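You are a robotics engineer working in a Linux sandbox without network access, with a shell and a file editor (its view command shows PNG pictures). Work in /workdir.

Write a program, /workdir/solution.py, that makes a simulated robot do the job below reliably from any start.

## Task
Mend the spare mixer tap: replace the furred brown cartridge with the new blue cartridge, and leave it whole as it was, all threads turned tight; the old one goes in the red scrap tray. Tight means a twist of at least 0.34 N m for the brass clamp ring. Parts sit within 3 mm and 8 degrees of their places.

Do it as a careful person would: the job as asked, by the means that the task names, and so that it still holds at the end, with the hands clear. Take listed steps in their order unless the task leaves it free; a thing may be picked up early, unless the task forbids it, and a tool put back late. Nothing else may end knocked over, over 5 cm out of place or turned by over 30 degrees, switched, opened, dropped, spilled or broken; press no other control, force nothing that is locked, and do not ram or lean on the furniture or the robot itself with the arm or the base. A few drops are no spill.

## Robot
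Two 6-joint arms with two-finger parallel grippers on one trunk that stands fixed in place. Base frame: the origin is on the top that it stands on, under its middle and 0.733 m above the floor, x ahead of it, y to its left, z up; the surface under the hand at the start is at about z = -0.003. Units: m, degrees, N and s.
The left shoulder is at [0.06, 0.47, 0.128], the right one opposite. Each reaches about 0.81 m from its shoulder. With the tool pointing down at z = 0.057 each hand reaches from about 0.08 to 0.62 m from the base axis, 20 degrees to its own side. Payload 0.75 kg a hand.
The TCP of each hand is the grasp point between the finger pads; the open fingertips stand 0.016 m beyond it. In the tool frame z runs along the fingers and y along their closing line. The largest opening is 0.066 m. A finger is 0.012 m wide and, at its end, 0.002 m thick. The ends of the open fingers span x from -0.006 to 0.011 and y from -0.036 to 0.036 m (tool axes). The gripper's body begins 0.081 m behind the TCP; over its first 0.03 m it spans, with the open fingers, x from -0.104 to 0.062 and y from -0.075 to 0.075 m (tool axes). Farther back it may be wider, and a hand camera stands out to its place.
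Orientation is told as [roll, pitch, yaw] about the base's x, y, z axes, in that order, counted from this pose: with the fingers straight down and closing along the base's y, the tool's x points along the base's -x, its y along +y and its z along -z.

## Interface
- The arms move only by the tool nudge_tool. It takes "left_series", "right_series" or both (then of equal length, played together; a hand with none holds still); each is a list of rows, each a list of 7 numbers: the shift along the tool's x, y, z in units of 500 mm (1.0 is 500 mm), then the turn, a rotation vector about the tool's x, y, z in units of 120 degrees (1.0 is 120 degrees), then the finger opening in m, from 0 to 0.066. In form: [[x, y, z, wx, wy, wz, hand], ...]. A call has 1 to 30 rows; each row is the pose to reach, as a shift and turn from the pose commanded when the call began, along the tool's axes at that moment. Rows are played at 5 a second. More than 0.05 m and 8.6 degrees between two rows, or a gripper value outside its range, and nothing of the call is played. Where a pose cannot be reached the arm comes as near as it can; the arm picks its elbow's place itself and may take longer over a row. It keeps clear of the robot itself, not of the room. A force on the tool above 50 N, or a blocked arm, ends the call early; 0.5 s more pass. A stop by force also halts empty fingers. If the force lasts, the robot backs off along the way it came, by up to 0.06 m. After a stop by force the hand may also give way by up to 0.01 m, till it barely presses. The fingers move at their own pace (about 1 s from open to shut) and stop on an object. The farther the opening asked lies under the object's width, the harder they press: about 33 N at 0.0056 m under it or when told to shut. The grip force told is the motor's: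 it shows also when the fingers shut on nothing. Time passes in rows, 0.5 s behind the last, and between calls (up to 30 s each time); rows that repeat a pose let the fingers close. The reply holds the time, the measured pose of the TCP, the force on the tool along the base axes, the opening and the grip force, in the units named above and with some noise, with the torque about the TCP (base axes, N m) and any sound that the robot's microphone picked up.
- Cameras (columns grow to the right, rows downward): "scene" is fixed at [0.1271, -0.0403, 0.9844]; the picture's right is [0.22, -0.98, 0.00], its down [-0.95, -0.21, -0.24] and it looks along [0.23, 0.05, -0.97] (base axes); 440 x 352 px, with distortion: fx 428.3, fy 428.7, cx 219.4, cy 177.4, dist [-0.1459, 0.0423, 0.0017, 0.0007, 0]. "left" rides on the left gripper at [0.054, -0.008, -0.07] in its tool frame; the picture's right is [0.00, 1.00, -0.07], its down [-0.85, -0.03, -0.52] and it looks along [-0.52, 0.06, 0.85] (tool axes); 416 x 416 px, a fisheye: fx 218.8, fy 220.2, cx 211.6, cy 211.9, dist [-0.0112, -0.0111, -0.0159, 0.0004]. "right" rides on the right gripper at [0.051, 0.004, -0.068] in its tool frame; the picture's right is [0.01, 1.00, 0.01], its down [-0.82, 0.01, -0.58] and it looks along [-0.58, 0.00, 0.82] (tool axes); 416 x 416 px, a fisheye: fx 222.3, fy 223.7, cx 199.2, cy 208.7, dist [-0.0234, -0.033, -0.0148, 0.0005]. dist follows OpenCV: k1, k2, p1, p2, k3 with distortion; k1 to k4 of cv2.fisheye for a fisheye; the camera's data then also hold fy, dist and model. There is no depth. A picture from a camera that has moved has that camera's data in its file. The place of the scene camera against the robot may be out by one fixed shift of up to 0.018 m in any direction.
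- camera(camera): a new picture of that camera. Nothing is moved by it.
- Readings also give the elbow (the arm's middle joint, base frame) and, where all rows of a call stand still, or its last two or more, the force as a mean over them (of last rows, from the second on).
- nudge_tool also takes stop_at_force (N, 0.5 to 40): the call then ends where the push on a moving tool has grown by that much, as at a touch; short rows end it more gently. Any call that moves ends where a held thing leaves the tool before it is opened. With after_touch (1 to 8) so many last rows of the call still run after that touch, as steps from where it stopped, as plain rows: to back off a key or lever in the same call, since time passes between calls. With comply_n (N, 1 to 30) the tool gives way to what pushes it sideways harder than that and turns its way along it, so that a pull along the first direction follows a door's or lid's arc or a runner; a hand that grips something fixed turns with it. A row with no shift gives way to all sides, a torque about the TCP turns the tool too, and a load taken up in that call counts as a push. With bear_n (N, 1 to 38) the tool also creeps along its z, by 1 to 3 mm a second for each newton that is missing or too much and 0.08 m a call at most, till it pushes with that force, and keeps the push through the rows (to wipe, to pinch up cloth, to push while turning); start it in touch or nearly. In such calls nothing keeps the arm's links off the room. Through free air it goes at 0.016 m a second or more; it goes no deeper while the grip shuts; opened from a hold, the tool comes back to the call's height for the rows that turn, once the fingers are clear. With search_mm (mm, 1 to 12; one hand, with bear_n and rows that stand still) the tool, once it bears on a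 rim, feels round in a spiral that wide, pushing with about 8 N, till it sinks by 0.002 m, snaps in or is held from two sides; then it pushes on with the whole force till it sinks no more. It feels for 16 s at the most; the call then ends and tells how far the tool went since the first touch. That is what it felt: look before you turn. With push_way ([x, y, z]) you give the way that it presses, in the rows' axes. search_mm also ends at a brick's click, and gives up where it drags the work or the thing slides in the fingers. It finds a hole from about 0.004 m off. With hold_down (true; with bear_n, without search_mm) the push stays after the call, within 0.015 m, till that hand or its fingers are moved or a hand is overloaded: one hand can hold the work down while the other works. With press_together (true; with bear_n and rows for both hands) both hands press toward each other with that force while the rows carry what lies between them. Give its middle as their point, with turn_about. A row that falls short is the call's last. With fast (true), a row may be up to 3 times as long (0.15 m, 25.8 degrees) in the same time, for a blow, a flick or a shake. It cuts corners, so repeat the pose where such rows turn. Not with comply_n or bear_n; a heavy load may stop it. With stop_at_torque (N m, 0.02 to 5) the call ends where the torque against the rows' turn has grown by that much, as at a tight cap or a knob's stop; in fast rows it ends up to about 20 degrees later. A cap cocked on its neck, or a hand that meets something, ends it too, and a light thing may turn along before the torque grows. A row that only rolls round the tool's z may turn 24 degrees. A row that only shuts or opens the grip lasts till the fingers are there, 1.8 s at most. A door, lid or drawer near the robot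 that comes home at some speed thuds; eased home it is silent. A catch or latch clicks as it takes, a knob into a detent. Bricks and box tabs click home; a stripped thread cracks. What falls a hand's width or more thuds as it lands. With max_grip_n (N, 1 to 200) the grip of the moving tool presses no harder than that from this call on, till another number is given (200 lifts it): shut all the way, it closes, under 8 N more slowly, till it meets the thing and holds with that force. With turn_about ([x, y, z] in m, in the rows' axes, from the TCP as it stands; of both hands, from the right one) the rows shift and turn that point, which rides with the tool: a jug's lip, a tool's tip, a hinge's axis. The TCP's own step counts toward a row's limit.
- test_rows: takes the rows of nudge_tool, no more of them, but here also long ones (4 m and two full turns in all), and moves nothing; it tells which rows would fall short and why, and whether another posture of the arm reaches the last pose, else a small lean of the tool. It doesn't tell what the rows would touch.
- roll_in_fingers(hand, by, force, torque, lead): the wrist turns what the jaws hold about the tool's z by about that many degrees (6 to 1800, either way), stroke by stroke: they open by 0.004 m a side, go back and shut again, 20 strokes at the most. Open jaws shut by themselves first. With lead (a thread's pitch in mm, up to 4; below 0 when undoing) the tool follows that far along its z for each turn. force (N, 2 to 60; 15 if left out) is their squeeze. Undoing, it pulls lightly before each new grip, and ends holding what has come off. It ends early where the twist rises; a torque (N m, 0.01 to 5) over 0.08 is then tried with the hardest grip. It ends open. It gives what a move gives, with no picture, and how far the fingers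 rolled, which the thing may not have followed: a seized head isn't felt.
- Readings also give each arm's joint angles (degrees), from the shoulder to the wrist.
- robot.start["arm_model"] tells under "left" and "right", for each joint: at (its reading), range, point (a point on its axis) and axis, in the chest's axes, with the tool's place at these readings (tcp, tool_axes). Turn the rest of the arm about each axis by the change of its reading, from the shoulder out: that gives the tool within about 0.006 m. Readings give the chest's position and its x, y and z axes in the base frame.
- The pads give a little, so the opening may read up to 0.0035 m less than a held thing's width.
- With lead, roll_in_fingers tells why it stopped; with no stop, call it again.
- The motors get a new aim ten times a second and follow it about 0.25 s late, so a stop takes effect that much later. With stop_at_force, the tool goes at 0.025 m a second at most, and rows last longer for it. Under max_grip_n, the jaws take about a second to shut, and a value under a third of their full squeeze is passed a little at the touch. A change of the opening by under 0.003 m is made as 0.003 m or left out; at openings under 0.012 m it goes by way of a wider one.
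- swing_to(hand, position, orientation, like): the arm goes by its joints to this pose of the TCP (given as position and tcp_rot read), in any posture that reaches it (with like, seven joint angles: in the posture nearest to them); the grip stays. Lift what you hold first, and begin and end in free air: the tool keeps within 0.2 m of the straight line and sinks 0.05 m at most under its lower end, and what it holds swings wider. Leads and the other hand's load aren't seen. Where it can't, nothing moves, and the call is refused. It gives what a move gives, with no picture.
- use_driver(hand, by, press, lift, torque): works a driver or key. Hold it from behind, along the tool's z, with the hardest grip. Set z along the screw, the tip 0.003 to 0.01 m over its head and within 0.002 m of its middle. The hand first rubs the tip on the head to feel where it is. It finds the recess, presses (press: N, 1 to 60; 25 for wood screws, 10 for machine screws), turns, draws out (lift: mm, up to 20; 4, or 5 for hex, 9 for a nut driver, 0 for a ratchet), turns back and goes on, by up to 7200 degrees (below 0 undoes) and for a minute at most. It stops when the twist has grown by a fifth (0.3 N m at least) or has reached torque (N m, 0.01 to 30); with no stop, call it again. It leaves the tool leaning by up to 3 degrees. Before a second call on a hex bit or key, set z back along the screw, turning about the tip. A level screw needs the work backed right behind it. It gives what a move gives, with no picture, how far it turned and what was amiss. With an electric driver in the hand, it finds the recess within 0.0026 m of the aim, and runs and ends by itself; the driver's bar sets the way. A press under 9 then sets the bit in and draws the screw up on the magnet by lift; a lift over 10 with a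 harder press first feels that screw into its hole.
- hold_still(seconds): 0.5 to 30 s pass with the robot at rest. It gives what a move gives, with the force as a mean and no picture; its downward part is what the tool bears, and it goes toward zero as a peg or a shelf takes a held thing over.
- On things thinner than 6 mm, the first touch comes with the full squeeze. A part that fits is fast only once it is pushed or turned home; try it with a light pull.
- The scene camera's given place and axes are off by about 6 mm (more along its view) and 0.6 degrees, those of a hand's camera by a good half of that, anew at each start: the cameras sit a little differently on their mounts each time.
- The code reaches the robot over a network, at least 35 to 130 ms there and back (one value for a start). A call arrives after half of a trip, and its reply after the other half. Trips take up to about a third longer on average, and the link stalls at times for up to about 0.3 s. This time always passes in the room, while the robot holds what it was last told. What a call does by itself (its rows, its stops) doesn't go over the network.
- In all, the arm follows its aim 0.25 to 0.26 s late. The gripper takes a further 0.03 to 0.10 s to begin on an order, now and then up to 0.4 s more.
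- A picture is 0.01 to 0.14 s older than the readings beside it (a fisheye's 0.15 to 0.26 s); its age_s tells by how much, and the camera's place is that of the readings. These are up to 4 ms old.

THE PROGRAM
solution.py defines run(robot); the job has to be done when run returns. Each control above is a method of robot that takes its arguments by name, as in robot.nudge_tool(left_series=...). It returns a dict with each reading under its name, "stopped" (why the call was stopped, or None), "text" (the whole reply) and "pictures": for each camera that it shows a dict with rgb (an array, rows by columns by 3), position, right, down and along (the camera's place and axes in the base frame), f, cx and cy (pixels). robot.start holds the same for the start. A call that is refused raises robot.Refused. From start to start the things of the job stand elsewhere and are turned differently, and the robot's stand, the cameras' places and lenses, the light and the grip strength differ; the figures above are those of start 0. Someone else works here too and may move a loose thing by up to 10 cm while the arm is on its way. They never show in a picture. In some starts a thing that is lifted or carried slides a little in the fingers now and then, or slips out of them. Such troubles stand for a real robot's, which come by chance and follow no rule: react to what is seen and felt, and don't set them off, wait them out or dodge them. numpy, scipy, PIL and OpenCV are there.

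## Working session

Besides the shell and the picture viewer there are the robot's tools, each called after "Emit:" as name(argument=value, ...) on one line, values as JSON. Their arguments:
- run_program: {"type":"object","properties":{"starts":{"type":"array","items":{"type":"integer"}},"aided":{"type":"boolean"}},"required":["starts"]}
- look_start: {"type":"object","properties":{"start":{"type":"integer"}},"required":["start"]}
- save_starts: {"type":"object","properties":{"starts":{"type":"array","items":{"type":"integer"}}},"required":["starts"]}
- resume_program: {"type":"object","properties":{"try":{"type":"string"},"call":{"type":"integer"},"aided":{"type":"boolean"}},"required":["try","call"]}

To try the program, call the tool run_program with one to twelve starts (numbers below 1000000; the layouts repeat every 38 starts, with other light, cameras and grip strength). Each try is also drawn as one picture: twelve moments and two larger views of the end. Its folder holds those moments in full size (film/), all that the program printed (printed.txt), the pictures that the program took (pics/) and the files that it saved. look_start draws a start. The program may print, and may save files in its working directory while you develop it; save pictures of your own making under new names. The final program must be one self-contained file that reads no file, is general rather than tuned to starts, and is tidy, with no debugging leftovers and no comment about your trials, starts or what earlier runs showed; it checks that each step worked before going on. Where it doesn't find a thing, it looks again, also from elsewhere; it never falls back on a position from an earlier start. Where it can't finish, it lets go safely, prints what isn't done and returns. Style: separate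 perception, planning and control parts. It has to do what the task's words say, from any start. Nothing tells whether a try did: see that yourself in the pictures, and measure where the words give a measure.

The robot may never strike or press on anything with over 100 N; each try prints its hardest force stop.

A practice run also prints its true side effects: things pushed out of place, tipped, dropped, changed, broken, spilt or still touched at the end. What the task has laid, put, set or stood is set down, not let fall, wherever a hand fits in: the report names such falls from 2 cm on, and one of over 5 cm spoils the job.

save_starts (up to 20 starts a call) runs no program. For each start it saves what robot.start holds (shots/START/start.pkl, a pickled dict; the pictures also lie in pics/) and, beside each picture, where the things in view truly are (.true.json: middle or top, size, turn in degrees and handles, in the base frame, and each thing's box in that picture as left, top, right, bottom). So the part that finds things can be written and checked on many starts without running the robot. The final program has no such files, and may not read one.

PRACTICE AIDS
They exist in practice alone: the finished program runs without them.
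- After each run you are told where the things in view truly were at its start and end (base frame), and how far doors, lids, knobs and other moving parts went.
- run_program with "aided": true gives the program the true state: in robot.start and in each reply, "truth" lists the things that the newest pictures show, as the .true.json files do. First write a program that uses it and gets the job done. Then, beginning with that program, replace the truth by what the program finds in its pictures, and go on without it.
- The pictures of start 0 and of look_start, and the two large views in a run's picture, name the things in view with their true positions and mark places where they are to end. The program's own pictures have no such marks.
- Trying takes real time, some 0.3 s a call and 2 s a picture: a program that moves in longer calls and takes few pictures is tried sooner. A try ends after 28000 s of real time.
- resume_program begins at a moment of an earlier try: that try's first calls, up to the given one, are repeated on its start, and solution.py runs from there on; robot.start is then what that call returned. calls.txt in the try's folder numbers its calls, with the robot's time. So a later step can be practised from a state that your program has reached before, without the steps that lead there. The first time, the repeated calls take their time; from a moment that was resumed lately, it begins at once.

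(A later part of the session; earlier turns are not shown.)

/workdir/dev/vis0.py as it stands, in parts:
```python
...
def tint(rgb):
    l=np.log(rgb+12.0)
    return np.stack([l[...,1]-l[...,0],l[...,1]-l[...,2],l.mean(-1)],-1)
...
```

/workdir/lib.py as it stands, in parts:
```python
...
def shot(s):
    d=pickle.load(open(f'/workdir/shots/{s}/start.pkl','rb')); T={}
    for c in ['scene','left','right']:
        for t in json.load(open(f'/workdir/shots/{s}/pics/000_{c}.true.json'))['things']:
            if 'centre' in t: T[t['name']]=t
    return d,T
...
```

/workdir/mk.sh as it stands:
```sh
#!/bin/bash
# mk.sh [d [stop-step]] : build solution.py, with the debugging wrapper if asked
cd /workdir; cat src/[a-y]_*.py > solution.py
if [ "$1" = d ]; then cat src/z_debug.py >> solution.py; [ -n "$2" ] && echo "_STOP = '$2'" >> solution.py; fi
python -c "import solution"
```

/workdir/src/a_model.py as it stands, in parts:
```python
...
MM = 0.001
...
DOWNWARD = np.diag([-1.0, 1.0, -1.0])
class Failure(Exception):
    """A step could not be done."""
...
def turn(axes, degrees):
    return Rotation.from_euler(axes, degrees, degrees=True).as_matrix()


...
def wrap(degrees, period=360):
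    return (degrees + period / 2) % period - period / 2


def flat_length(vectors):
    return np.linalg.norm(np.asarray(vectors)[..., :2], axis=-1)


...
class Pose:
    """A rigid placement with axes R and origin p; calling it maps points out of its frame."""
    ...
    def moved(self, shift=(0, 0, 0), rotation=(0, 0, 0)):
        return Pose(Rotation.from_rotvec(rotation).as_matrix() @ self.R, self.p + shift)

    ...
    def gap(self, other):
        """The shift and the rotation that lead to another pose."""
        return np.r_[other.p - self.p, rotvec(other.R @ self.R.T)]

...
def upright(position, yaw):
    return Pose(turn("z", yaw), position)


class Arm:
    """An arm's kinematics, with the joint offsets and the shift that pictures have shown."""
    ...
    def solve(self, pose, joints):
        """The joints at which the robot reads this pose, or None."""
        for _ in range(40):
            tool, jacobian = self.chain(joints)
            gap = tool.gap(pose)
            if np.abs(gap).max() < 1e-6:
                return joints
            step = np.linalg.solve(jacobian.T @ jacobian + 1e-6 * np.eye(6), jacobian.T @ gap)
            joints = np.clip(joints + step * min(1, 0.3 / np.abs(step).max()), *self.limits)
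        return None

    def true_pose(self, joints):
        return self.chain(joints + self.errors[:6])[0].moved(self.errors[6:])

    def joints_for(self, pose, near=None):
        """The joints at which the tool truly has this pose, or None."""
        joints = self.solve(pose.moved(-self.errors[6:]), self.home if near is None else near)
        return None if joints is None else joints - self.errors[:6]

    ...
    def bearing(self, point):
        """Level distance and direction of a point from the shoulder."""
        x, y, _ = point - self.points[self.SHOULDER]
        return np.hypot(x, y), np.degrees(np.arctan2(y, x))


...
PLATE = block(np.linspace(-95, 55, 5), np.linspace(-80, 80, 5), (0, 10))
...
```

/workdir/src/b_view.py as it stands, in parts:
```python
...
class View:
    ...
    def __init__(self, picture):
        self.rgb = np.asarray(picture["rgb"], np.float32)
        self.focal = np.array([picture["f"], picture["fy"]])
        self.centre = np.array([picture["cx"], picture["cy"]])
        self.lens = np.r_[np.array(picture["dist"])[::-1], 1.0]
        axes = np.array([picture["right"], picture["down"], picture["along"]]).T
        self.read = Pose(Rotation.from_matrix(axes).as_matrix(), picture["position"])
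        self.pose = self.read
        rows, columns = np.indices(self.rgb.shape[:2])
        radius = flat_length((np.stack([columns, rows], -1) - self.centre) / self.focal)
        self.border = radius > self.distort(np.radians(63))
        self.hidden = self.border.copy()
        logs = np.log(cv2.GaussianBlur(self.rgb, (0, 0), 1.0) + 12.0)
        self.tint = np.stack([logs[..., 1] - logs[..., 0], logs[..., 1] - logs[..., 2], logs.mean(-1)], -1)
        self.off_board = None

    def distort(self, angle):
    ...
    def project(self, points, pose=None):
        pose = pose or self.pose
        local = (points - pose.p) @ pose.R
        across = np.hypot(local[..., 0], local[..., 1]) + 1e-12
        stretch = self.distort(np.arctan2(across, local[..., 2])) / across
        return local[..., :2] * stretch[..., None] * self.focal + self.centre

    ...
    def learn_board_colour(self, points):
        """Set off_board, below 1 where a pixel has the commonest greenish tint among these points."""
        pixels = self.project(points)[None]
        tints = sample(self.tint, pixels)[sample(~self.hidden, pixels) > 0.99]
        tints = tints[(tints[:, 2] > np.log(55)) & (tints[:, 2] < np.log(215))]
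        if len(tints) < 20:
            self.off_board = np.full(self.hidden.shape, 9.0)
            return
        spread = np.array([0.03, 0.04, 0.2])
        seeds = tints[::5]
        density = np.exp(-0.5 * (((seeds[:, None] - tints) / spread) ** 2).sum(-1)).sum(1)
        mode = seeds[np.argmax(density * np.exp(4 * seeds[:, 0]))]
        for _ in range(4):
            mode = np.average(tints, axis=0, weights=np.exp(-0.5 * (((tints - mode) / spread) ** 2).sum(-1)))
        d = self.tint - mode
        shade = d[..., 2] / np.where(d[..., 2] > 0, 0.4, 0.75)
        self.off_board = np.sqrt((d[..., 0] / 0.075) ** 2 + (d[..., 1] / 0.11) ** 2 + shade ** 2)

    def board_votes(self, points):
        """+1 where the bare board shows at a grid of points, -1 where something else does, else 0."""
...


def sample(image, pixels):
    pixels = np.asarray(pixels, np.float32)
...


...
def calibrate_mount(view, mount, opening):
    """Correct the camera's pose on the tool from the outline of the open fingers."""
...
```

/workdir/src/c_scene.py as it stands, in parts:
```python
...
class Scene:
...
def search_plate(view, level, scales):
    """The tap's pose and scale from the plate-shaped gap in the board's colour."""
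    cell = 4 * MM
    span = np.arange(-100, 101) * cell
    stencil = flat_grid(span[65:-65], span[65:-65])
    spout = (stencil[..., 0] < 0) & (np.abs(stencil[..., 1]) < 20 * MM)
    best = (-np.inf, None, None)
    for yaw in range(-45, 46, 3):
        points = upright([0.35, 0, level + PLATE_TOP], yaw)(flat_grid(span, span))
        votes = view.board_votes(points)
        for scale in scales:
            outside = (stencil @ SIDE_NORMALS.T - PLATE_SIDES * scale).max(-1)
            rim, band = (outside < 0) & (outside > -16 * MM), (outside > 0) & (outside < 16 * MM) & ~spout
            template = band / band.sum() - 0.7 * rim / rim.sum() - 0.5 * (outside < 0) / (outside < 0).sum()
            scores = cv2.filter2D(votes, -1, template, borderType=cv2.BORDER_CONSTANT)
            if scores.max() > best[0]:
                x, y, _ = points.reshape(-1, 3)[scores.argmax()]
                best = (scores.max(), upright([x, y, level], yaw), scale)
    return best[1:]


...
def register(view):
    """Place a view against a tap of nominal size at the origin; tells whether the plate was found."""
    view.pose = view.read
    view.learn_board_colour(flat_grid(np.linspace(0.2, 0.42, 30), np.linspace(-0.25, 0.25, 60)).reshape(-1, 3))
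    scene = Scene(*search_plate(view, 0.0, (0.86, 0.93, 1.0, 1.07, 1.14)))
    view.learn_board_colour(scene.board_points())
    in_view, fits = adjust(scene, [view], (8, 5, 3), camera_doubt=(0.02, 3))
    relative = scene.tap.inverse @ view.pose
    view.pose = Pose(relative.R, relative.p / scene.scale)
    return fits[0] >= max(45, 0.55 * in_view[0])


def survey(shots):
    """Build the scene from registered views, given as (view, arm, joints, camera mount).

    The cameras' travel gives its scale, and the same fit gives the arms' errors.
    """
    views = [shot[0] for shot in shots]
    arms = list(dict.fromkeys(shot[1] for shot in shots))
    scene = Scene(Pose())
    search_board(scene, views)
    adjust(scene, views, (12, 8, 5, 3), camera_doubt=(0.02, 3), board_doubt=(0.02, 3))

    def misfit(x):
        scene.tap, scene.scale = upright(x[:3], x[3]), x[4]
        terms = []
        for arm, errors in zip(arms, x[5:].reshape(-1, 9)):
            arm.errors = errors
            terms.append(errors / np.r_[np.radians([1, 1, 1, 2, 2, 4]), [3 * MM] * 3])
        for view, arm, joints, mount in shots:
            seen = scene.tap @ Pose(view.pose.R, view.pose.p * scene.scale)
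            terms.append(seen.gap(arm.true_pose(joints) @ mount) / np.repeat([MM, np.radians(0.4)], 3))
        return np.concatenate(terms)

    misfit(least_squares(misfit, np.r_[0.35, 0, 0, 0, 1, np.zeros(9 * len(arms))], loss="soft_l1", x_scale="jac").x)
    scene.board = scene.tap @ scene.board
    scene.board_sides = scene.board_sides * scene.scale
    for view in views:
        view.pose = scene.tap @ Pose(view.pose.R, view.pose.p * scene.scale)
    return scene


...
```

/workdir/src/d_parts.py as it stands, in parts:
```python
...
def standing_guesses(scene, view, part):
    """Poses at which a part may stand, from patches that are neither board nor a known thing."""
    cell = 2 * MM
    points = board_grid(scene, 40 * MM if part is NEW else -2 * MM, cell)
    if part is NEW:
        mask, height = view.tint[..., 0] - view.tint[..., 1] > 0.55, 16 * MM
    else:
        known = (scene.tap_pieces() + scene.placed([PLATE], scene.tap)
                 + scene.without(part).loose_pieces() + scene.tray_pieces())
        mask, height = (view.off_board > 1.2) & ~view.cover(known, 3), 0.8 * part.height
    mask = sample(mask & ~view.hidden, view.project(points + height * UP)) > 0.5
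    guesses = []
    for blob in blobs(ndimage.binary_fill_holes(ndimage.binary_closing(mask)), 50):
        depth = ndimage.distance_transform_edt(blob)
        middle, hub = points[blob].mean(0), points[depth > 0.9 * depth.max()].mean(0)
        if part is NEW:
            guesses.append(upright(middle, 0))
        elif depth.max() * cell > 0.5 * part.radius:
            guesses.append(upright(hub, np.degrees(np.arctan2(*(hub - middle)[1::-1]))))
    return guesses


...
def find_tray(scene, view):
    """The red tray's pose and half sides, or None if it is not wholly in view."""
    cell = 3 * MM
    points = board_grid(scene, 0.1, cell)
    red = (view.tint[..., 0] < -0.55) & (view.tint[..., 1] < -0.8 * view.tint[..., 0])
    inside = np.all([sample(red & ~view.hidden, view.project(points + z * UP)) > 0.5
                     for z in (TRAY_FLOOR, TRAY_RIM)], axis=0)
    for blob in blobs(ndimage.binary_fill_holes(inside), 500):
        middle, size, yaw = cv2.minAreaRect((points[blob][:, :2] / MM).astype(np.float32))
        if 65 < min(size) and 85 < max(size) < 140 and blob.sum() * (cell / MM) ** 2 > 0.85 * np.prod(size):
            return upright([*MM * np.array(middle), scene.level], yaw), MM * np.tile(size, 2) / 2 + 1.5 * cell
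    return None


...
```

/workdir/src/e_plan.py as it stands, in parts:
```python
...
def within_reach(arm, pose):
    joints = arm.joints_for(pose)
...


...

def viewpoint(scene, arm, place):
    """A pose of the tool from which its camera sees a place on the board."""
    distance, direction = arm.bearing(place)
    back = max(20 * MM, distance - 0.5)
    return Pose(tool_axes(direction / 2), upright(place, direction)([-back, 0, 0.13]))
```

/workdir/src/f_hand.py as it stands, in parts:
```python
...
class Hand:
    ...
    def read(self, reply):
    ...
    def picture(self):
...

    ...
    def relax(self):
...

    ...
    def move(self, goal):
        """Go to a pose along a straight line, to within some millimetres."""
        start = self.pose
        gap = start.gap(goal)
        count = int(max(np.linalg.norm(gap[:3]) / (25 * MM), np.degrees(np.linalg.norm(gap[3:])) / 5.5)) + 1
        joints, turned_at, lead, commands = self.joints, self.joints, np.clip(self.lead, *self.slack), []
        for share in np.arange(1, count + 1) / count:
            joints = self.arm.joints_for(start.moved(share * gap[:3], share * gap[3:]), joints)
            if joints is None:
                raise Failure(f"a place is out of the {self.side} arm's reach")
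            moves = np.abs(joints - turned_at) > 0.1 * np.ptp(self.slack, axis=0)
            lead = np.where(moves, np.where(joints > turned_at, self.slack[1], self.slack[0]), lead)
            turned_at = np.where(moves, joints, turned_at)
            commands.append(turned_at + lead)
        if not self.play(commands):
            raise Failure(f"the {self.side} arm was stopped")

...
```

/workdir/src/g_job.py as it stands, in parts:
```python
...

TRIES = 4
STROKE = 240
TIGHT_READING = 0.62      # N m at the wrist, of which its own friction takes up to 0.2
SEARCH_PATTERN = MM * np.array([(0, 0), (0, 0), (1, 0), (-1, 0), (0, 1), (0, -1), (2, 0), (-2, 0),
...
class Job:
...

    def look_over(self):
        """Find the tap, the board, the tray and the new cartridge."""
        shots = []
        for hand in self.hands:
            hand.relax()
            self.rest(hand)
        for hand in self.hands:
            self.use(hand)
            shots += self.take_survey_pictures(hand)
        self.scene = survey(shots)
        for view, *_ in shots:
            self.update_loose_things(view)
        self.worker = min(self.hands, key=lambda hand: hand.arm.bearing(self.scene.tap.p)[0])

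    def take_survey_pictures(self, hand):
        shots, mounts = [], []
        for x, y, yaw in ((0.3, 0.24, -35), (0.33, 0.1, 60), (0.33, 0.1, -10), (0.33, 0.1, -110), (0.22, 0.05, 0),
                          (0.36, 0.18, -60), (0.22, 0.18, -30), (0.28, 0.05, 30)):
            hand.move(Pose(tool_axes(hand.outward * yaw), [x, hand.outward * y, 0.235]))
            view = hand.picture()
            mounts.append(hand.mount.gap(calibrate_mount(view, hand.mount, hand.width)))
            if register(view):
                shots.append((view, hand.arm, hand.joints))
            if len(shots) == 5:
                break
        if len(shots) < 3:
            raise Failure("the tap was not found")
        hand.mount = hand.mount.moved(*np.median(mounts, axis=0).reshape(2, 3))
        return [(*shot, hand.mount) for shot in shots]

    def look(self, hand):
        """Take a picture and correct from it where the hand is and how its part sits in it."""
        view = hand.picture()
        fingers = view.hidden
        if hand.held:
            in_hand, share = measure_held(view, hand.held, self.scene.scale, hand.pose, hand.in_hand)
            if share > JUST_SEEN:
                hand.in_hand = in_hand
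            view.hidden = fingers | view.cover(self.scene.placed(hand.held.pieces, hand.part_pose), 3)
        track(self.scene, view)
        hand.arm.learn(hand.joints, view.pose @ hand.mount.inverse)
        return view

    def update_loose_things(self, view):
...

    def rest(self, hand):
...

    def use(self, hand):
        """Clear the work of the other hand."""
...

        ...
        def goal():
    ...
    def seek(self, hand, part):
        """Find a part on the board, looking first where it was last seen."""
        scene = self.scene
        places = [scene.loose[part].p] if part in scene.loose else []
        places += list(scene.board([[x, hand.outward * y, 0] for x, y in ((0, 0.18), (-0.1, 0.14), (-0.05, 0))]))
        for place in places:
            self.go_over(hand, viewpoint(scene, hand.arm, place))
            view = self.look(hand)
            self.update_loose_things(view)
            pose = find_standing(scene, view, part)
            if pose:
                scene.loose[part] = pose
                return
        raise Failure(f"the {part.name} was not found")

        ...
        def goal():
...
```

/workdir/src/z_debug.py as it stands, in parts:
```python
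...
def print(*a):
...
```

View /workdir/v/a.png

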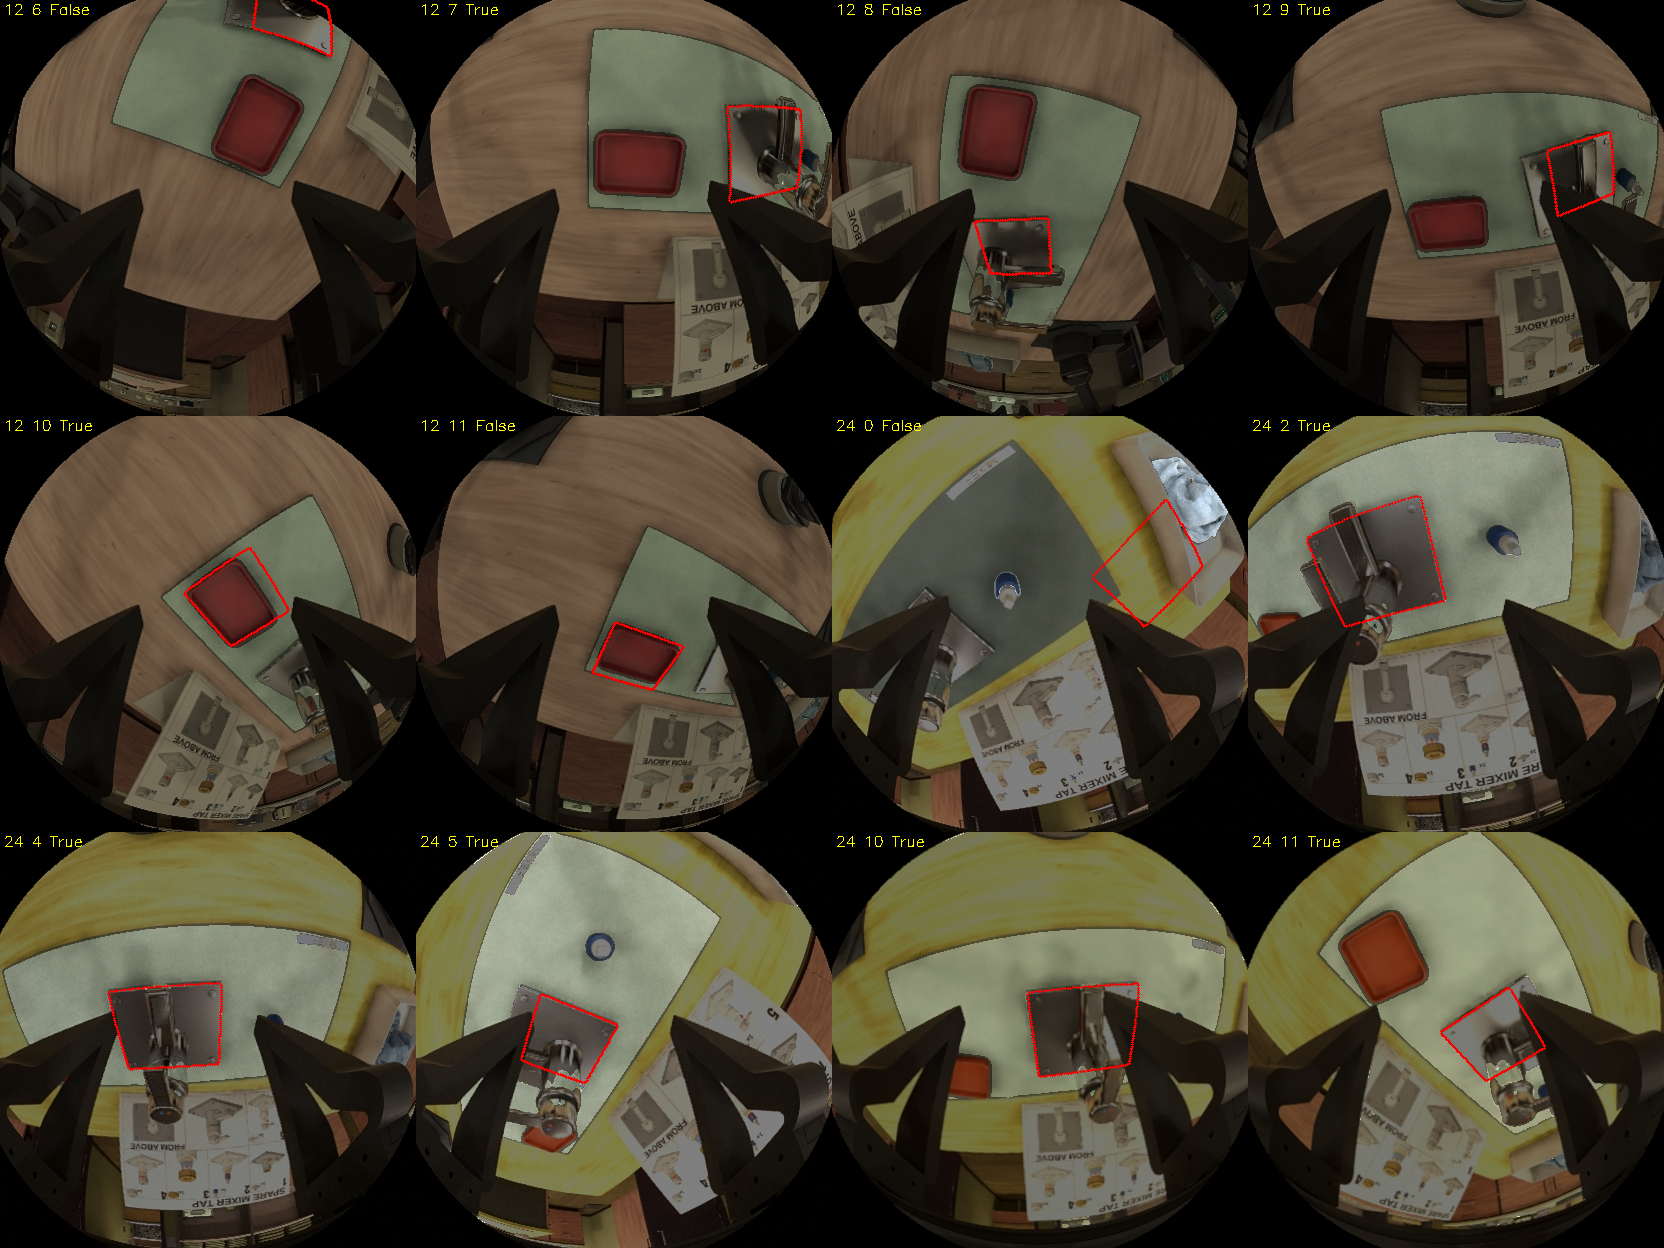

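```bash
cd /workdir && cat > ed.py <<'EOF'
def sub(f,a,b,n=1):
    f='/workdir/src/'+f; s=open(f).read(); assert s.count(a)>=1,(f,a); assert n==0 or s.count(a)==n,(f,a,s.count(a)); open(f,'w').write(s.replace(a,b))
def between(f,a,b,new):
    f='/workdir/src/'+f; s=open(f).read(); i=s.index(a); j=s.index(b,i+1) if b else len(s); open(f,'w').write(s[:i]+new+s[j:])
EOF
python - <<'EOF'
from ed import *
sub('b_view.py','np.exp(4 * seeds[:, 0])','np.exp(8 * seeds[:, :2].min(1))')
sub('b_view.py','        self.off_board = None\n','''        self.red = (self.tint[..., 0] < -0.55) & (self.tint[..., 1] < -0.8 * self.tint[..., 0])
        self.blue = self.tint[..., 0] - self.tint[..., 1] > 0.55
        self.off_board = None
''')
sub('d_parts.py','view.tint[..., 0] - view.tint[..., 1] > 0.55','view.blue')
sub('d_parts.py','    red = (view.tint[..., 0] < -0.55) & (view.tint[..., 1] < -0.8 * view.tint[..., 0])\n','')
sub('d_parts.py','sample(red &','sample(view.red &')
sub('c_scene.py','        votes = view.board_votes(points)\n','        votes = view.board_votes(points) * sample(~view.red, view.project(points))\n')
sub('c_scene.py','''    """Place a view against a tap of nominal size at the origin; tells whether the plate was found."""
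    view.pose = view.read
''','''    """Place a view against a tap of nominal size at the origin; returns the plate's rough middle, or None."""
''')
sub('c_scene.py','''    view.pose = Pose(relative.R, relative.p / scene.scale)
    return fits[0] >= max(45, 0.55 * in_view[0])''','''    view.pose = Pose(relative.R, relative.p / scene.scale)
    return scene.tap(PLATE.mean(0)) if fits[0] >= max(45, 0.55 * in_view[0]) else None''')
between('g_job.py','    def look_over','    def look(self','''    def look_over(self):
        """Find the tap, the board, the tray and the new cartridge."""
        shots, sightings = [], []
        for hand in self.hands:
            hand.relax()
            self.rest(hand)
        for hand in self.hands:
            self.use(hand)
            shots += self.take_survey_pictures(hand, sightings)
        self.scene = survey(shots)
        for view, *_ in shots:
            self.update_loose_things(view)
        self.worker = min(self.hands, key=lambda hand: hand.arm.bearing(self.scene.tap.p)[0])

    def take_survey_pictures(self, hand, sightings):
        """Aim the camera at the tap from several sides, homing in on where it has been sighted."""
        shots, mounts = [], []
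        for k, (aside, roll) in enumerate([(0, 0), (0.09, 0), (0, -100), (0, 100), (-0.09, 0)] * 3):
            target = np.median(sightings, axis=0) if sightings else np.array([0.32, (0, 0.12, -0.12)[k % 3], 0])
            hand.move(viewpoint(hand.arm, target, SURVEY_HEIGHT, aside, roll))
            view = hand.picture()
            mounts.append(hand.mount.gap(calibrate_mount(view, hand.mount, hand.width)))
            middle = register(view)
            if middle is not None:
                sightings.append(middle)
                if flat_length(middle - target) < 50 * MM:
                    shots.append((view, hand.arm, hand.joints))
            if len(shots) == 5:
                hand.mount = hand.mount.moved(*np.median(mounts, axis=0).reshape(2, 3))
                return [(*shot, hand.mount) for shot in shots]
        raise Failure("the tap was not found")

''')
sub('g_job.py','viewpoint(scene, hand.arm, place)','viewpoint(hand.arm, place, 0.14)')
sub('g_job.py','TRIES = 4\n','TRIES = 4\nSURVEY_HEIGHT = 0.225\n')
between('e_plan.py','def viewpoint',None,'''def viewpoint(arm, place, height, aside=0, roll=0):
    """A pose this high above a place, and as nearly over it as can be, that points the tool at it."""
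    frame = upright(place, arm.bearing(place)[1])
    for back in np.arange(0, 0.3, 0.02):
        slant = np.degrees([-np.arctan2(back, height), -np.arctan2(aside, np.hypot(back, height))])
        pose = frame @ Pose(turn("YXZ", [*slant, roll]) @ DOWNWARD, [-back, aside, height])
        if within_reach(arm, pose):
            return pose
    raise Failure("a place cannot be looked at")
''')
sub('f_hand.py','''        gap = start.gap(goal)
        count = int(max(np.linalg.norm(gap[:3]) / (25 * MM), np.degrees(np.linalg.norm(gap[3:])) / 5.5)) + 1
''','''        end = self.arm.joints_for(goal)
        if end is None:
            raise Failure(f"a place is out of the {self.side} arm's reach")
        count = int(max(np.linalg.norm(goal.p - start.p) / (25 * MM), np.degrees(np.abs(end - self.joints).sum()) / 7)) + 1
''')
sub('f_hand.py','''            joints = self.arm.joints_for(start.moved(share * gap[:3], share * gap[3:]), joints)
            if joints is None:
                raise Failure(f"a place is out of the {self.side} arm's reach")
''','''            between = self.joints + share * (end - self.joints)
            joints = self.arm.joints_for(Pose(self.arm.true_pose(between).R, start.p + share * (goal.p - start.p)), between)
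            joints = between if joints is None else joints
''')
sub('f_hand.py','joints, turned_at, lead, commands = self.joints, self.joints, np','turned_at, lead, commands = self.joints, np')
sub('a_model.py','''        joints = self.solve(pose.moved(-self.errors[6:]), self.home if near is None else near)
''','''        if near is None:
            near = np.r_[self.home[0], np.radians([20, 70, 0, 80, 0])]
        joints = self.solve(pose.moved(-self.errors[6:]), near)
''')
EOF
cat > t2.py <<'EOF'
from lib import *
rng=np.random.default_rng(0)
for s in (0,12,30):
  d,T=shot(s)
  for side,o in (('left',1),('right',-1)):
    A=Arm(d,side); bad=0; t=time.time(); n=0
    for i in range(400):
        q=np.radians(rng.uniform([-10,-20,25,-25,30,-165],[80,60,130,25,115,165])); P=A.true_pose(q)
        if P.R[2,2]>-0.7 or P.p[2]<0: continue
        r=A.joints_for(P); n+=1
        if r is None or np.abs(r-q).max()>1e-3: bad+=1; print(np.degrees(q))
    print(s,side,bad,n,(time.time()-t)/n)
EOF
python t2.py | tail -30
```

```text
[  59.26  -11.44   62.05   16.05   87.78 -137.31]
[  47.23   27.65   39.11    2.85  100.07 -141.92]
[  49.64   16.92  122.22  -21.2    67.59 -121.32]
[  67.55   40.78   71.49   19.24   94.28 -129.15]
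[  56.5    49.31   48.32   -6.13  102.04 -161.21]
[  32.76    1.02   59.74  -13.84  102.65 -164.06]
[  51.45  -19.61  126.87   13.87   98.77 -134.22]
[  48.61   10.02   70.24   -4.4    65.98 -149.21]
[  30.79   37.74   64.67   -1.78   80.79 -157.99]
[  48.35   44.52   63.23  -16.86   65.58 -149.46]
[  37.1    -2.85   69.88  -11.09   73.93 -145.16]
[  44.8     6.73   39.39  -22.59   97.1  -160.97]
[  30.54   -1.99  121.43   -6.43   91.75 -163.41]
[  56.03   16.78   74.46   -0.3    60.56 -137.43]
[  79.79   -5.3    70.82   12.74  111.42 -159.8 ]
[  47.38   32.47   41.81   -5.23   70.35 -155.  ]
[  55.95   17.1    91.79  -10.94   31.39 -155.08]
[  64.39   12.27  113.46  -16.38   91.59 -150.85]
30 left 18 192 0.0018020917971928914
[  43.47   13.25  114.96  -20.56   75.47 -156.8 ]
[  59.25   -9.53   75.6    -4.65   92.51 -164.52]
[  46.23   37.98   33.53    5.7    91.07 -164.91]
[ -8.76 -13.69 101.43  21.88  87.08 159.3 ]
[  71.55  -10.47  107.18   17.4    73.1  -161.38]
[  77.48    7.25  103.48    4.35   30.66 -153.56]
[  70.27   21.64   99.76   -2.11   58.   -157.26]
[  1.38  -2.35  55.39  -7.35 103.4  161.74]
[ -8.19  13.08  71.2    3.43  83.07 164.58]
[ -5.18  54.58  29.83 -15.24 114.21 155.32]
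30 right 10 212 0.0014600450137876116
```

```bash
cd /workdir && python - <<'EOF'
from ed import *
sub('a_model.py','''            if np.abs(gap).max() < 1e-6:
                return joints
''','''            if np.abs(gap).max() < 1e-6:
                return joints if np.all(joints == np.clip(joints, *self.limits)) else None
''')
sub('a_model.py','joints = np.clip(joints + step * min(1, 0.3 / np.abs(step).max()), *self.limits)','joints = wrap(joints + step * min(1, 0.3 / np.abs(step).max()), 2 * np.pi)')
sub('a_model.py','''    def joints_for(self, pose, near=None):''','''    def joints_for(self, pose, near=np.radians([40, 20, 70, 0, 80, 0])):''')
sub('a_model.py','''        if near is None:
            near = np.r_[self.home[0], np.radians([20, 70, 0, 80, 0])]
''','')
sub('c_scene.py','''    misfit(least_squares(misfit, np.r_[0.35, 0, 0, 0, 1, np.zeros(9 * len(arms))], loss="soft_l1", x_scale="jac").x)
''','''    x = np.r_[0.35, 0, 0, 0, 1, np.zeros(9 * len(arms))]
    for loss in ("soft_l1", "cauchy"):
        x = least_squares(misfit, x, loss=loss, f_scale=2, x_scale="jac").x
    strays = np.linalg.norm(misfit(x)[9 * len(arms):].reshape(-1, 6), axis=1)
    if strays.max() > 6:
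        if len(shots) < 7:
            raise Failure("the views of the tap do not agree")
        return survey([shot for shot, stray in zip(shots, strays) if stray < strays.max()])
''')
EOF
python t2.py | tail; ./mk.sh d "look over the work"
```

```text
0 left 0 177 0.0012967721217096188
0 right 0 194 0.001276280462127371
12 left 0 198 0.0012923262336037376
12 right 0 206 0.0012624367926884624
30 left 0 192 0.0012679174542427063
30 right 0 212 0.0012733452724960615
```

Emit:
run_program(starts=[0,12,22,24], aided=true)

```text
start 0: the program ran to its end; ended at 87 s after 38 calls; force stops 0; side effects: none; picture: runs/025_start0/film.png
truly, at the start (base frame, m): new blue cartridge middle [0.331, 0.169, 0.041], turned -8.0 degrees; chrome cover middle [0.375, 0.047, 0.105], turned -85.0 degrees; tap lever middle [0.343, 0.045, 0.146], turned -85.0 degrees; red scrap tray top [0.425, -0.164, 0.011], turned 101.0 degrees; spare mixer tap middle [0.344, 0.045, 0.053], turned -85.0 degrees; red scrap tray middle [0.425, -0.164, 0.019], turned 101.0 degrees; mixer work board middle [0.345, 0.045, 0.002], turned -85.0 degrees; mixer tap leaflet middle [0.62, 0.137, 0.12], turned -82.0 degrees
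truly, at the end (base frame, m): new blue cartridge middle [0.331, 0.169, 0.041], turned -8.0 degrees; chrome cover middle [0.375, 0.047, 0.105], turned -85.0 degrees; tap lever middle [0.343, 0.045, 0.146], turned -85.0 degrees; red scrap tray top [0.425, -0.164, 0.011], turned 101.0 degrees; spare mixer tap middle [0.344, 0.045, 0.053], turned -85.0 degrees; red scrap tray middle [0.425, -0.164, 0.019], turned 101.0 degrees; mixer work board middle [0.345, 0.045, 0.002], turned -85.0 degrees; mixer tap leaflet middle [0.62, 0.137, 0.12], turned -82.0 degrees; blue pyjama top middle [0.366, 0.607, 0.033], its own corners (two of the hem, then the upper outer ends) [[0.378, 0.528, 0.003], [0.363, 0.6, 0.003], [0.46, 0.665, 0.002], [0.294, 0.545, 0.002]], the middle of its top edge [0.382, 0.693, 0.006], 21% lying open; pyjama basket middle [0.376, 0.605, 0.039], turned 5.0 degrees
END calls 38 pics 11 t 87.3

start 12: the program ran to its end; ended at 81 s after 38 calls; force stops 0; side effects: none; picture: runs/025_start12/film.png
truly, at the start (base frame, m): new blue cartridge middle [0.307, 0.253, 0.038], turned 26.0 degrees; chrome cover middle [0.347, 0.142, 0.105], turned -72.0 degrees; tap lever middle [0.315, 0.131, 0.148], turned -72.0 degrees; red scrap tray top [0.386, -0.083, 0.006], turned 94.0 degrees; spare mixer tap middle [0.316, 0.131, 0.05], turned -72.0 degrees; mixer work board middle [0.316, 0.12, -0.003], turned -86.0 degrees; mixer tap leaflet middle [0.604, 0.229, 0.131], turned -86.0 degrees; red scrap tray middle [0.386, -0.083, 0.013], turned 94.0 degrees
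truly, at the end (base frame, m): new blue cartridge middle [0.307, 0.253, 0.038], turned 26.0 degrees; chrome cover middle [0.347, 0.142, 0.105], turned -72.0 degrees; tap lever middle [0.315, 0.131, 0.148], turned -72.0 degrees; red scrap tray top [0.386, -0.083, 0.006], turned 94.0 degrees; red scrap tray middle [0.386, -0.083, 0.013], turned 94.0 degrees; spare mixer tap middle [0.316, 0.131, 0.05], turned -72.0 degrees; mixer work board middle [0.316, 0.12, -0.003], turned -86.0 degrees; mixer tap leaflet middle [0.604, 0.229, 0.131], turned -86.0 degrees; blue pyjama top middle [0.351, 0.681, 0.028], its own corners (two of the hem, then the upper outer ends) [[0.36, 0.602, -0.002], [0.348, 0.674, -0.002], [0.446, 0.737, -0.003], [0.277, 0.621, -0.003]], the middle of its top edge [0.368, 0.767, 0.001], 21% lying open; pyjama basket middle [0.36, 0.679, 0.034], turned 4.0 degrees
END calls 38 pics 11 t 81.0

start 22: the program ran to its end; ended at 88 s after 39 calls; force stops 0; side effects: none; picture: runs/025_start22/film.png
truly, at the start (base frame, m): new blue cartridge middle [0.462, 0.138, 0.043], turned -26.0 degrees; chrome cover middle [0.372, 0.137, 0.107], turned -82.0 degrees; tap lever middle [0.339, 0.132, 0.149], turned -82.0 degrees; red scrap tray top [0.342, -0.118, 0.012], turned 158.0 degrees; red scrap tray middle [0.342, -0.118, 0.019], turned 158.0 degrees; spare mixer tap middle [0.341, 0.133, 0.055], turned -82.0 degrees; mixer work board middle [0.333, 0.114, 0.003], turned -99.0 degrees; mixer tap leaflet middle [0.621, 0.094, 0.126], turned -104.0 degrees
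truly, at the end (base frame, m): new blue cartridge middle [0.462, 0.138, 0.043], turned -26.0 degrees; chrome cover middle [0.372, 0.137, 0.107], turned -82.0 degrees; tap lever middle [0.339, 0.132, 0.149], turned -82.0 degrees; red scrap tray top [0.342, -0.118, 0.012], turned 158.0 degrees; spare mixer tap middle [0.341, 0.133, 0.055], turned -82.0 degrees; red scrap tray middle [0.342, -0.118, 0.019], turned 158.0 degrees; mixer work board middle [0.333, 0.114, 0.003], turned -99.0 degrees; mixer tap leaflet middle [0.621, 0.094, 0.126], turned -104.0 degrees; blue pyjama top middle [0.49, 0.655, 0.034], its own corners (two of the hem, then the upper outer ends) [[0.482, 0.576, 0.004], [0.486, 0.648, 0.004], [0.595, 0.688, 0.003], [0.406, 0.612, 0.003]], the middle of its top edge [0.526, 0.734, 0.007], 21% lying open
END calls 39 pics 11 t 87.5

start 24: the program ran to its end; ended at 85 s after 36 calls; force stops 0; side effects: none; picture: runs/025_start24/film.png
truly, at the start (base frame, m): new blue cartridge middle [0.367, 0.198, 0.039], turned -64.0 degrees; chrome cover middle [0.395, 0.018, 0.106], turned -88.0 degrees; tap lever middle [0.361, 0.017, 0.149], turned -88.0 degrees; red scrap tray top [0.445, -0.213, 0.006], turned 77.0 degrees; spare mixer tap middle [0.362, 0.017, 0.051], turned -88.0 degrees; mixer work board middle [0.362, 0.017, -0.002], turned -88.0 degrees; red scrap tray middle [0.445, -0.213, 0.013], turned 77.0 degrees; mixer tap leaflet middle [0.645, 0.081, 0.116], turned -91.0 degrees
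truly, at the end (base frame, m): new blue cartridge middle [0.367, 0.198, 0.039], turned -64.0 degrees; chrome cover middle [0.395, 0.018, 0.106], turned -88.0 degrees; tap lever middle [0.361, 0.017, 0.149], turned -88.0 degrees; red scrap tray top [0.445, -0.213, 0.006], turned 77.0 degrees; spare mixer tap middle [0.362, 0.017, 0.051], turned -88.0 degrees; red scrap tray middle [0.445, -0.213, 0.013], turned 77.0 degrees; mixer work board middle [0.362, 0.017, -0.002], turned -88.0 degrees; mixer tap leaflet middle [0.645, 0.081, 0.116], turned -91.0 degrees; blue pyjama top middle [0.416, 0.577, 0.029], its own corners (two of the hem, then the upper outer ends) [[0.423, 0.498, -0.001], [0.412, 0.57, -0.002], [0.513, 0.629, -0.002], [0.341, 0.52, -0.002]], the middle of its top edge [0.436, 0.662, 0.002], 21% lying open; pyjama basket middle [0.425, 0.574, 0.035], turned 2.0 degrees
END calls 36 pics 10 t 84.6
```

```bash
cd /workdir && grep -h -A3 survey runs/025*/dbg.txt
```

```text
   survey [375.7  44.    4.8] 5.1 scale 1.0213 [113.9 300.1 175.4 299.9] TRUE [374.8  47.7   7. ] 5 1.0238 ratio 0.9976 10
     errors [-0.3  0.6 -0.4  1.4 -0.6 -4.9] [-0.2  1.   1. ]
     errors [-0.6 -0.   0.3  0.3  0.7  2.9] [ 0.2 -1.  -1. ]
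     resid [1.9 1.8 1.5 0.9 1.  0.9 3.2 0.4 1.6 1.2]
--
   survey [344.7 144.9  -2.4] 18.2 scale 1.0785 [111.2 263.3 175.4 304.9] TRUE [346.7 141.    2. ] 18 1.0690 ratio 1.0089 10
     errors [ 0.5  0.6  0.1 -3.2  1.5 -0.4] [-0.4 -1.1 -0.6]
     errors [-0.3  0.3 -0.2  0.2  1.2  0.2] [0.4 1.1 0.6]
     resid [1.8 2.3 1.2 1.5 0.2 0.7 2.5 0.5 1.7 2.5]
--
   survey [366.1 140.1   7. ] 8.2 scale 1.0377 [107.5 281.5 176.5 338.7] TRUE [372.1 137.4   8. ] 8 1.0405 ratio 0.9973 10
     errors [ 0.5  0.4 -0.2 -1.5  0.9 -0.7] [-0.6  2.5  0.5]
     errors [-0.8 -0.2  0.2  3.6  0.4  2.4] [ 0.6 -2.5 -0.5]
     resid [2.7 3.3 1.  1.  0.6 1.1 2.7 0.4 1.8 1.3]
--
   survey [397.   19.9  -1.2] 1.4 scale 1.0811 [122.7 321.7 188.1 321.8] TRUE [394.7  18.1   2. ] 2 1.0810 ratio 1.0001 10
     errors [ 1.8  1.  -0.6 -5.6 -0.3 -2.2] [-1.1 -0.5 -0.6]
     errors [-1.2  0.5 -0.5  2.1  0.7 -0.9] [1.1 0.5 0.6]
     resid [0.4 2.5 1.3 1.5 0.6 1.  1.2 1.  0.8 1.4]
```

```bash
cd /workdir && ./mk.sh d
```

```text
(no output)
```

Emit:
run_program(starts=[0,30,24], aided=true)

```text
start 0: the program ran to its end; ended at 739 s after 708 calls; force stops 0; side effects: tap cartridge is still touched; picture: runs/026_start0/film.png
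truly, at the start (base frame, m): new blue cartridge middle [0.331, 0.169, 0.041], turned -8.0 degrees; chrome cover middle [0.375, 0.047, 0.105], turned -85.0 degrees; tap lever middle [0.343, 0.045, 0.146], turned -85.0 degrees; red scrap tray top [0.425, -0.164, 0.011], turned 101.0 degrees; spare mixer tap middle [0.344, 0.045, 0.053], turned -85.0 degrees; red scrap tray middle [0.425, -0.164, 0.019], turned 101.0 degrees; mixer work board middle [0.345, 0.045, 0.002], turned -85.0 degrees; mixer tap leaflet middle [0.62, 0.137, 0.12], turned -82.0 degrees
truly, at the end (base frame, m): new blue cartridge middle [0.269, 0.363, 0.272], turned -80.0 degrees; brass clamp ring middle [0.36, 0.262, 0.018], turned 166.0 degrees; chrome cover middle [0.419, 0.2, 0.025], turned -90.0 degrees; tap lever middle [0.225, 0.18, 0.023], turned -89.0 degrees; furred brown cartridge middle [0.427, -0.163, 0.045], turned -78.0 degrees; red scrap tray top [0.426, -0.164, 0.011], turned 101.0 degrees; blue pyjama top middle [0.366, 0.607, 0.033], its own corners (two of the hem, then the upper outer ends) [[0.378, 0.528, 0.003], [0.363, 0.6, 0.003], [0.46, 0.665, 0.002], [0.294, 0.545, 0.002]], the middle of its top edge [0.382, 0.693, 0.006], 21% lying open; pyjama basket middle [0.376, 0.605, 0.039], turned 5.0 degrees; red scrap tray middle [0.426, -0.164, 0.019], turned 101.0 degrees; spare mixer tap middle [0.35, 0.045, 0.053], turned -84.0 degrees; mixer work board middle [0.345, 0.045, 0.002], turned -85.0 degrees
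Stopped because the fingers did not find the cartridge in the bore. Not done: turn the new cartridge onto its key, put on the clamp ring, tighten the clamp ring, put on the cover, put on the lever, take the hands away.
END calls 708 pics 59 t 739.4

start 30: the program ran to its end; ended at 509 s after 495 calls; force stops 0; side effects: none; picture: runs/026_start30/film.png
truly, at the start (base frame, m): new blue cartridge middle [0.433, 0.104, 0.037], turned 73.0 degrees; chrome cover middle [0.342, -0.128, 0.102], turned -103.0 degrees; tap lever middle [0.311, -0.12, 0.143], turned -103.0 degrees; red scrap tray top [0.331, -0.321, 0.007], turned 65.0 degrees; blue pyjama top middle [0.454, 0.452, 0.029], its own corners (two of the hem, then the upper outer ends) [[0.449, 0.373, -0.001], [0.45, 0.445, -0.001], [0.558, 0.488, -0.002], [0.371, 0.407, -0.002]], the middle of its top edge [0.488, 0.532, 0.002], 21% lying open; pyjama basket middle [0.463, 0.447, 0.036], turned -7.0 degrees; red scrap tray middle [0.331, -0.321, 0.014], turned 65.0 degrees; spare mixer tap middle [0.312, -0.121, 0.049], turned -103.0 degrees; mixer tap leaflet middle [0.608, -0.168, 0.131], turned -96.0 degrees; mixer work board middle [0.315, -0.093, -0.002], turned -97.0 degrees
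truly, at the end (base frame, m): new blue cartridge middle [0.433, 0.104, 0.037], turned 73.0 degrees; brass clamp ring middle [0.183, -0.144, 0.015], turned 39.0 degrees; chrome cover middle [0.201, -0.024, 0.021], turned -113.0 degrees; tap lever middle [0.207, -0.251, 0.019], turned -90.0 degrees; furred brown cartridge middle [0.432, -0.208, 0.037], turned -60.0 degrees; red scrap tray top [0.331, -0.321, 0.007], turned 65.0 degrees; red scrap tray middle [0.331, -0.321, 0.014], turned 65.0 degrees; blue pyjama top middle [0.454, 0.452, 0.029], its own corners (two of the hem, then the upper outer ends) [[0.449, 0.373, -0.001], [0.45, 0.445, -0.001], [0.558, 0.488, -0.002], [0.371, 0.407, -0.002]], the middle of its top edge [0.488, 0.532, 0.002], 21% lying open; pyjama basket middle [0.463, 0.447, 0.036], turned -7.0 degrees; spare mixer tap middle [0.312, -0.122, 0.049], turned -103.0 degrees; mixer work board middle [0.315, -0.093, -0.002], turned -97.0 degrees; mixer tap leaflet middle [0.608, -0.168, 0.131], turned -96.0 degrees
Stopped because the old cartridge is stuck. Not done: put the old cartridge in the tray, put in the new cartridge, turn the new cartridge onto its key, put on the clamp ring, tighten the clamp ring, put on the cover, put on the lever, take the hands away.
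END calls 495 pics 44 t 509.0

start 24: the program ran to its end; ended at 572 s after 529 calls; force stops 0; side effects: tap body was pushed out of place; picture: runs/026_start24/film.png
truly, at the start (base frame, m): new blue cartridge middle [0.367, 0.198, 0.039], turned -64.0 degrees; chrome cover middle [0.395, 0.018, 0.106], turned -88.0 degrees; tap lever middle [0.361, 0.017, 0.149], turned -88.0 degrees; red scrap tray top [0.445, -0.213, 0.006], turned 77.0 degrees; spare mixer tap middle [0.362, 0.017, 0.051], turned -88.0 degrees; mixer work board middle [0.362, 0.017, -0.002], turned -88.0 degrees; red scrap tray middle [0.445, -0.213, 0.013], turned 77.0 degrees; mixer tap leaflet middle [0.645, 0.081, 0.116], turned -91.0 degrees
truly, at the end (base frame, m): new blue cartridge middle [0.351, 0.233, 0.038], turned -79.0 degrees; brass clamp ring middle [0.313, 0.247, 0.015], turned 47.0 degrees; chrome cover middle [0.446, 0.18, 0.021], turned -30.0 degrees; tap lever middle [0.248, 0.187, 0.019], turned -55.0 degrees; furred brown cartridge middle [0.357, 0.126, 0.115], turned -66.0 degrees; red scrap tray top [0.445, -0.213, 0.006], turned 77.0 degrees; mixer work board middle [0.363, 0.017, -0.002], turned -88.0 degrees; spare mixer tap middle [0.33, 0.111, 0.051], turned -66.0 degrees; mixer tap leaflet middle [0.645, 0.081, 0.116], turned -91.0 degrees; red scrap tray middle [0.445, -0.213, 0.013], turned 77.0 degrees; blue pyjama top middle [0.416, 0.577, 0.029], its own corners (two of the hem, then the upper outer ends) [[0.423, 0.498, -0.001], [0.412, 0.57, -0.002], [0.513, 0.629, -0.002], [0.341, 0.52, -0.002]], the middle of its top edge [0.436, 0.662, 0.002], 21% lying open; pyjama basket middle [0.425, 0.574, 0.035], turned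 2.0 degrees
Stopped because a place is out of the right arm's reach. Not done: put the old cartridge in the tray, put in the new cartridge, turn the new cartridge onto its key, put on the clamp ring, tighten the clamp ring, put on the cover, put on the lever, take the hands away.
1437, in give_up
    self.use(None)
    ~~~~~~~~^^^^^^
  File "solution.py", line 1166, in use
    self.rise(self.active)
    ~~~~~~~~~^^^^^^^^^^^^^
  File "solution.py", line 1178, in rise
    hand.move(above)
    ~~~~~~~~~^^^^^^^
  File "solution.py", line 998, in move
    raise Failure(f"a place is out of the {self.side} arm's reach")
<run_path>.Failure: a place is out of the right arm's reach

END calls 529 pics 47 t 572.1
```

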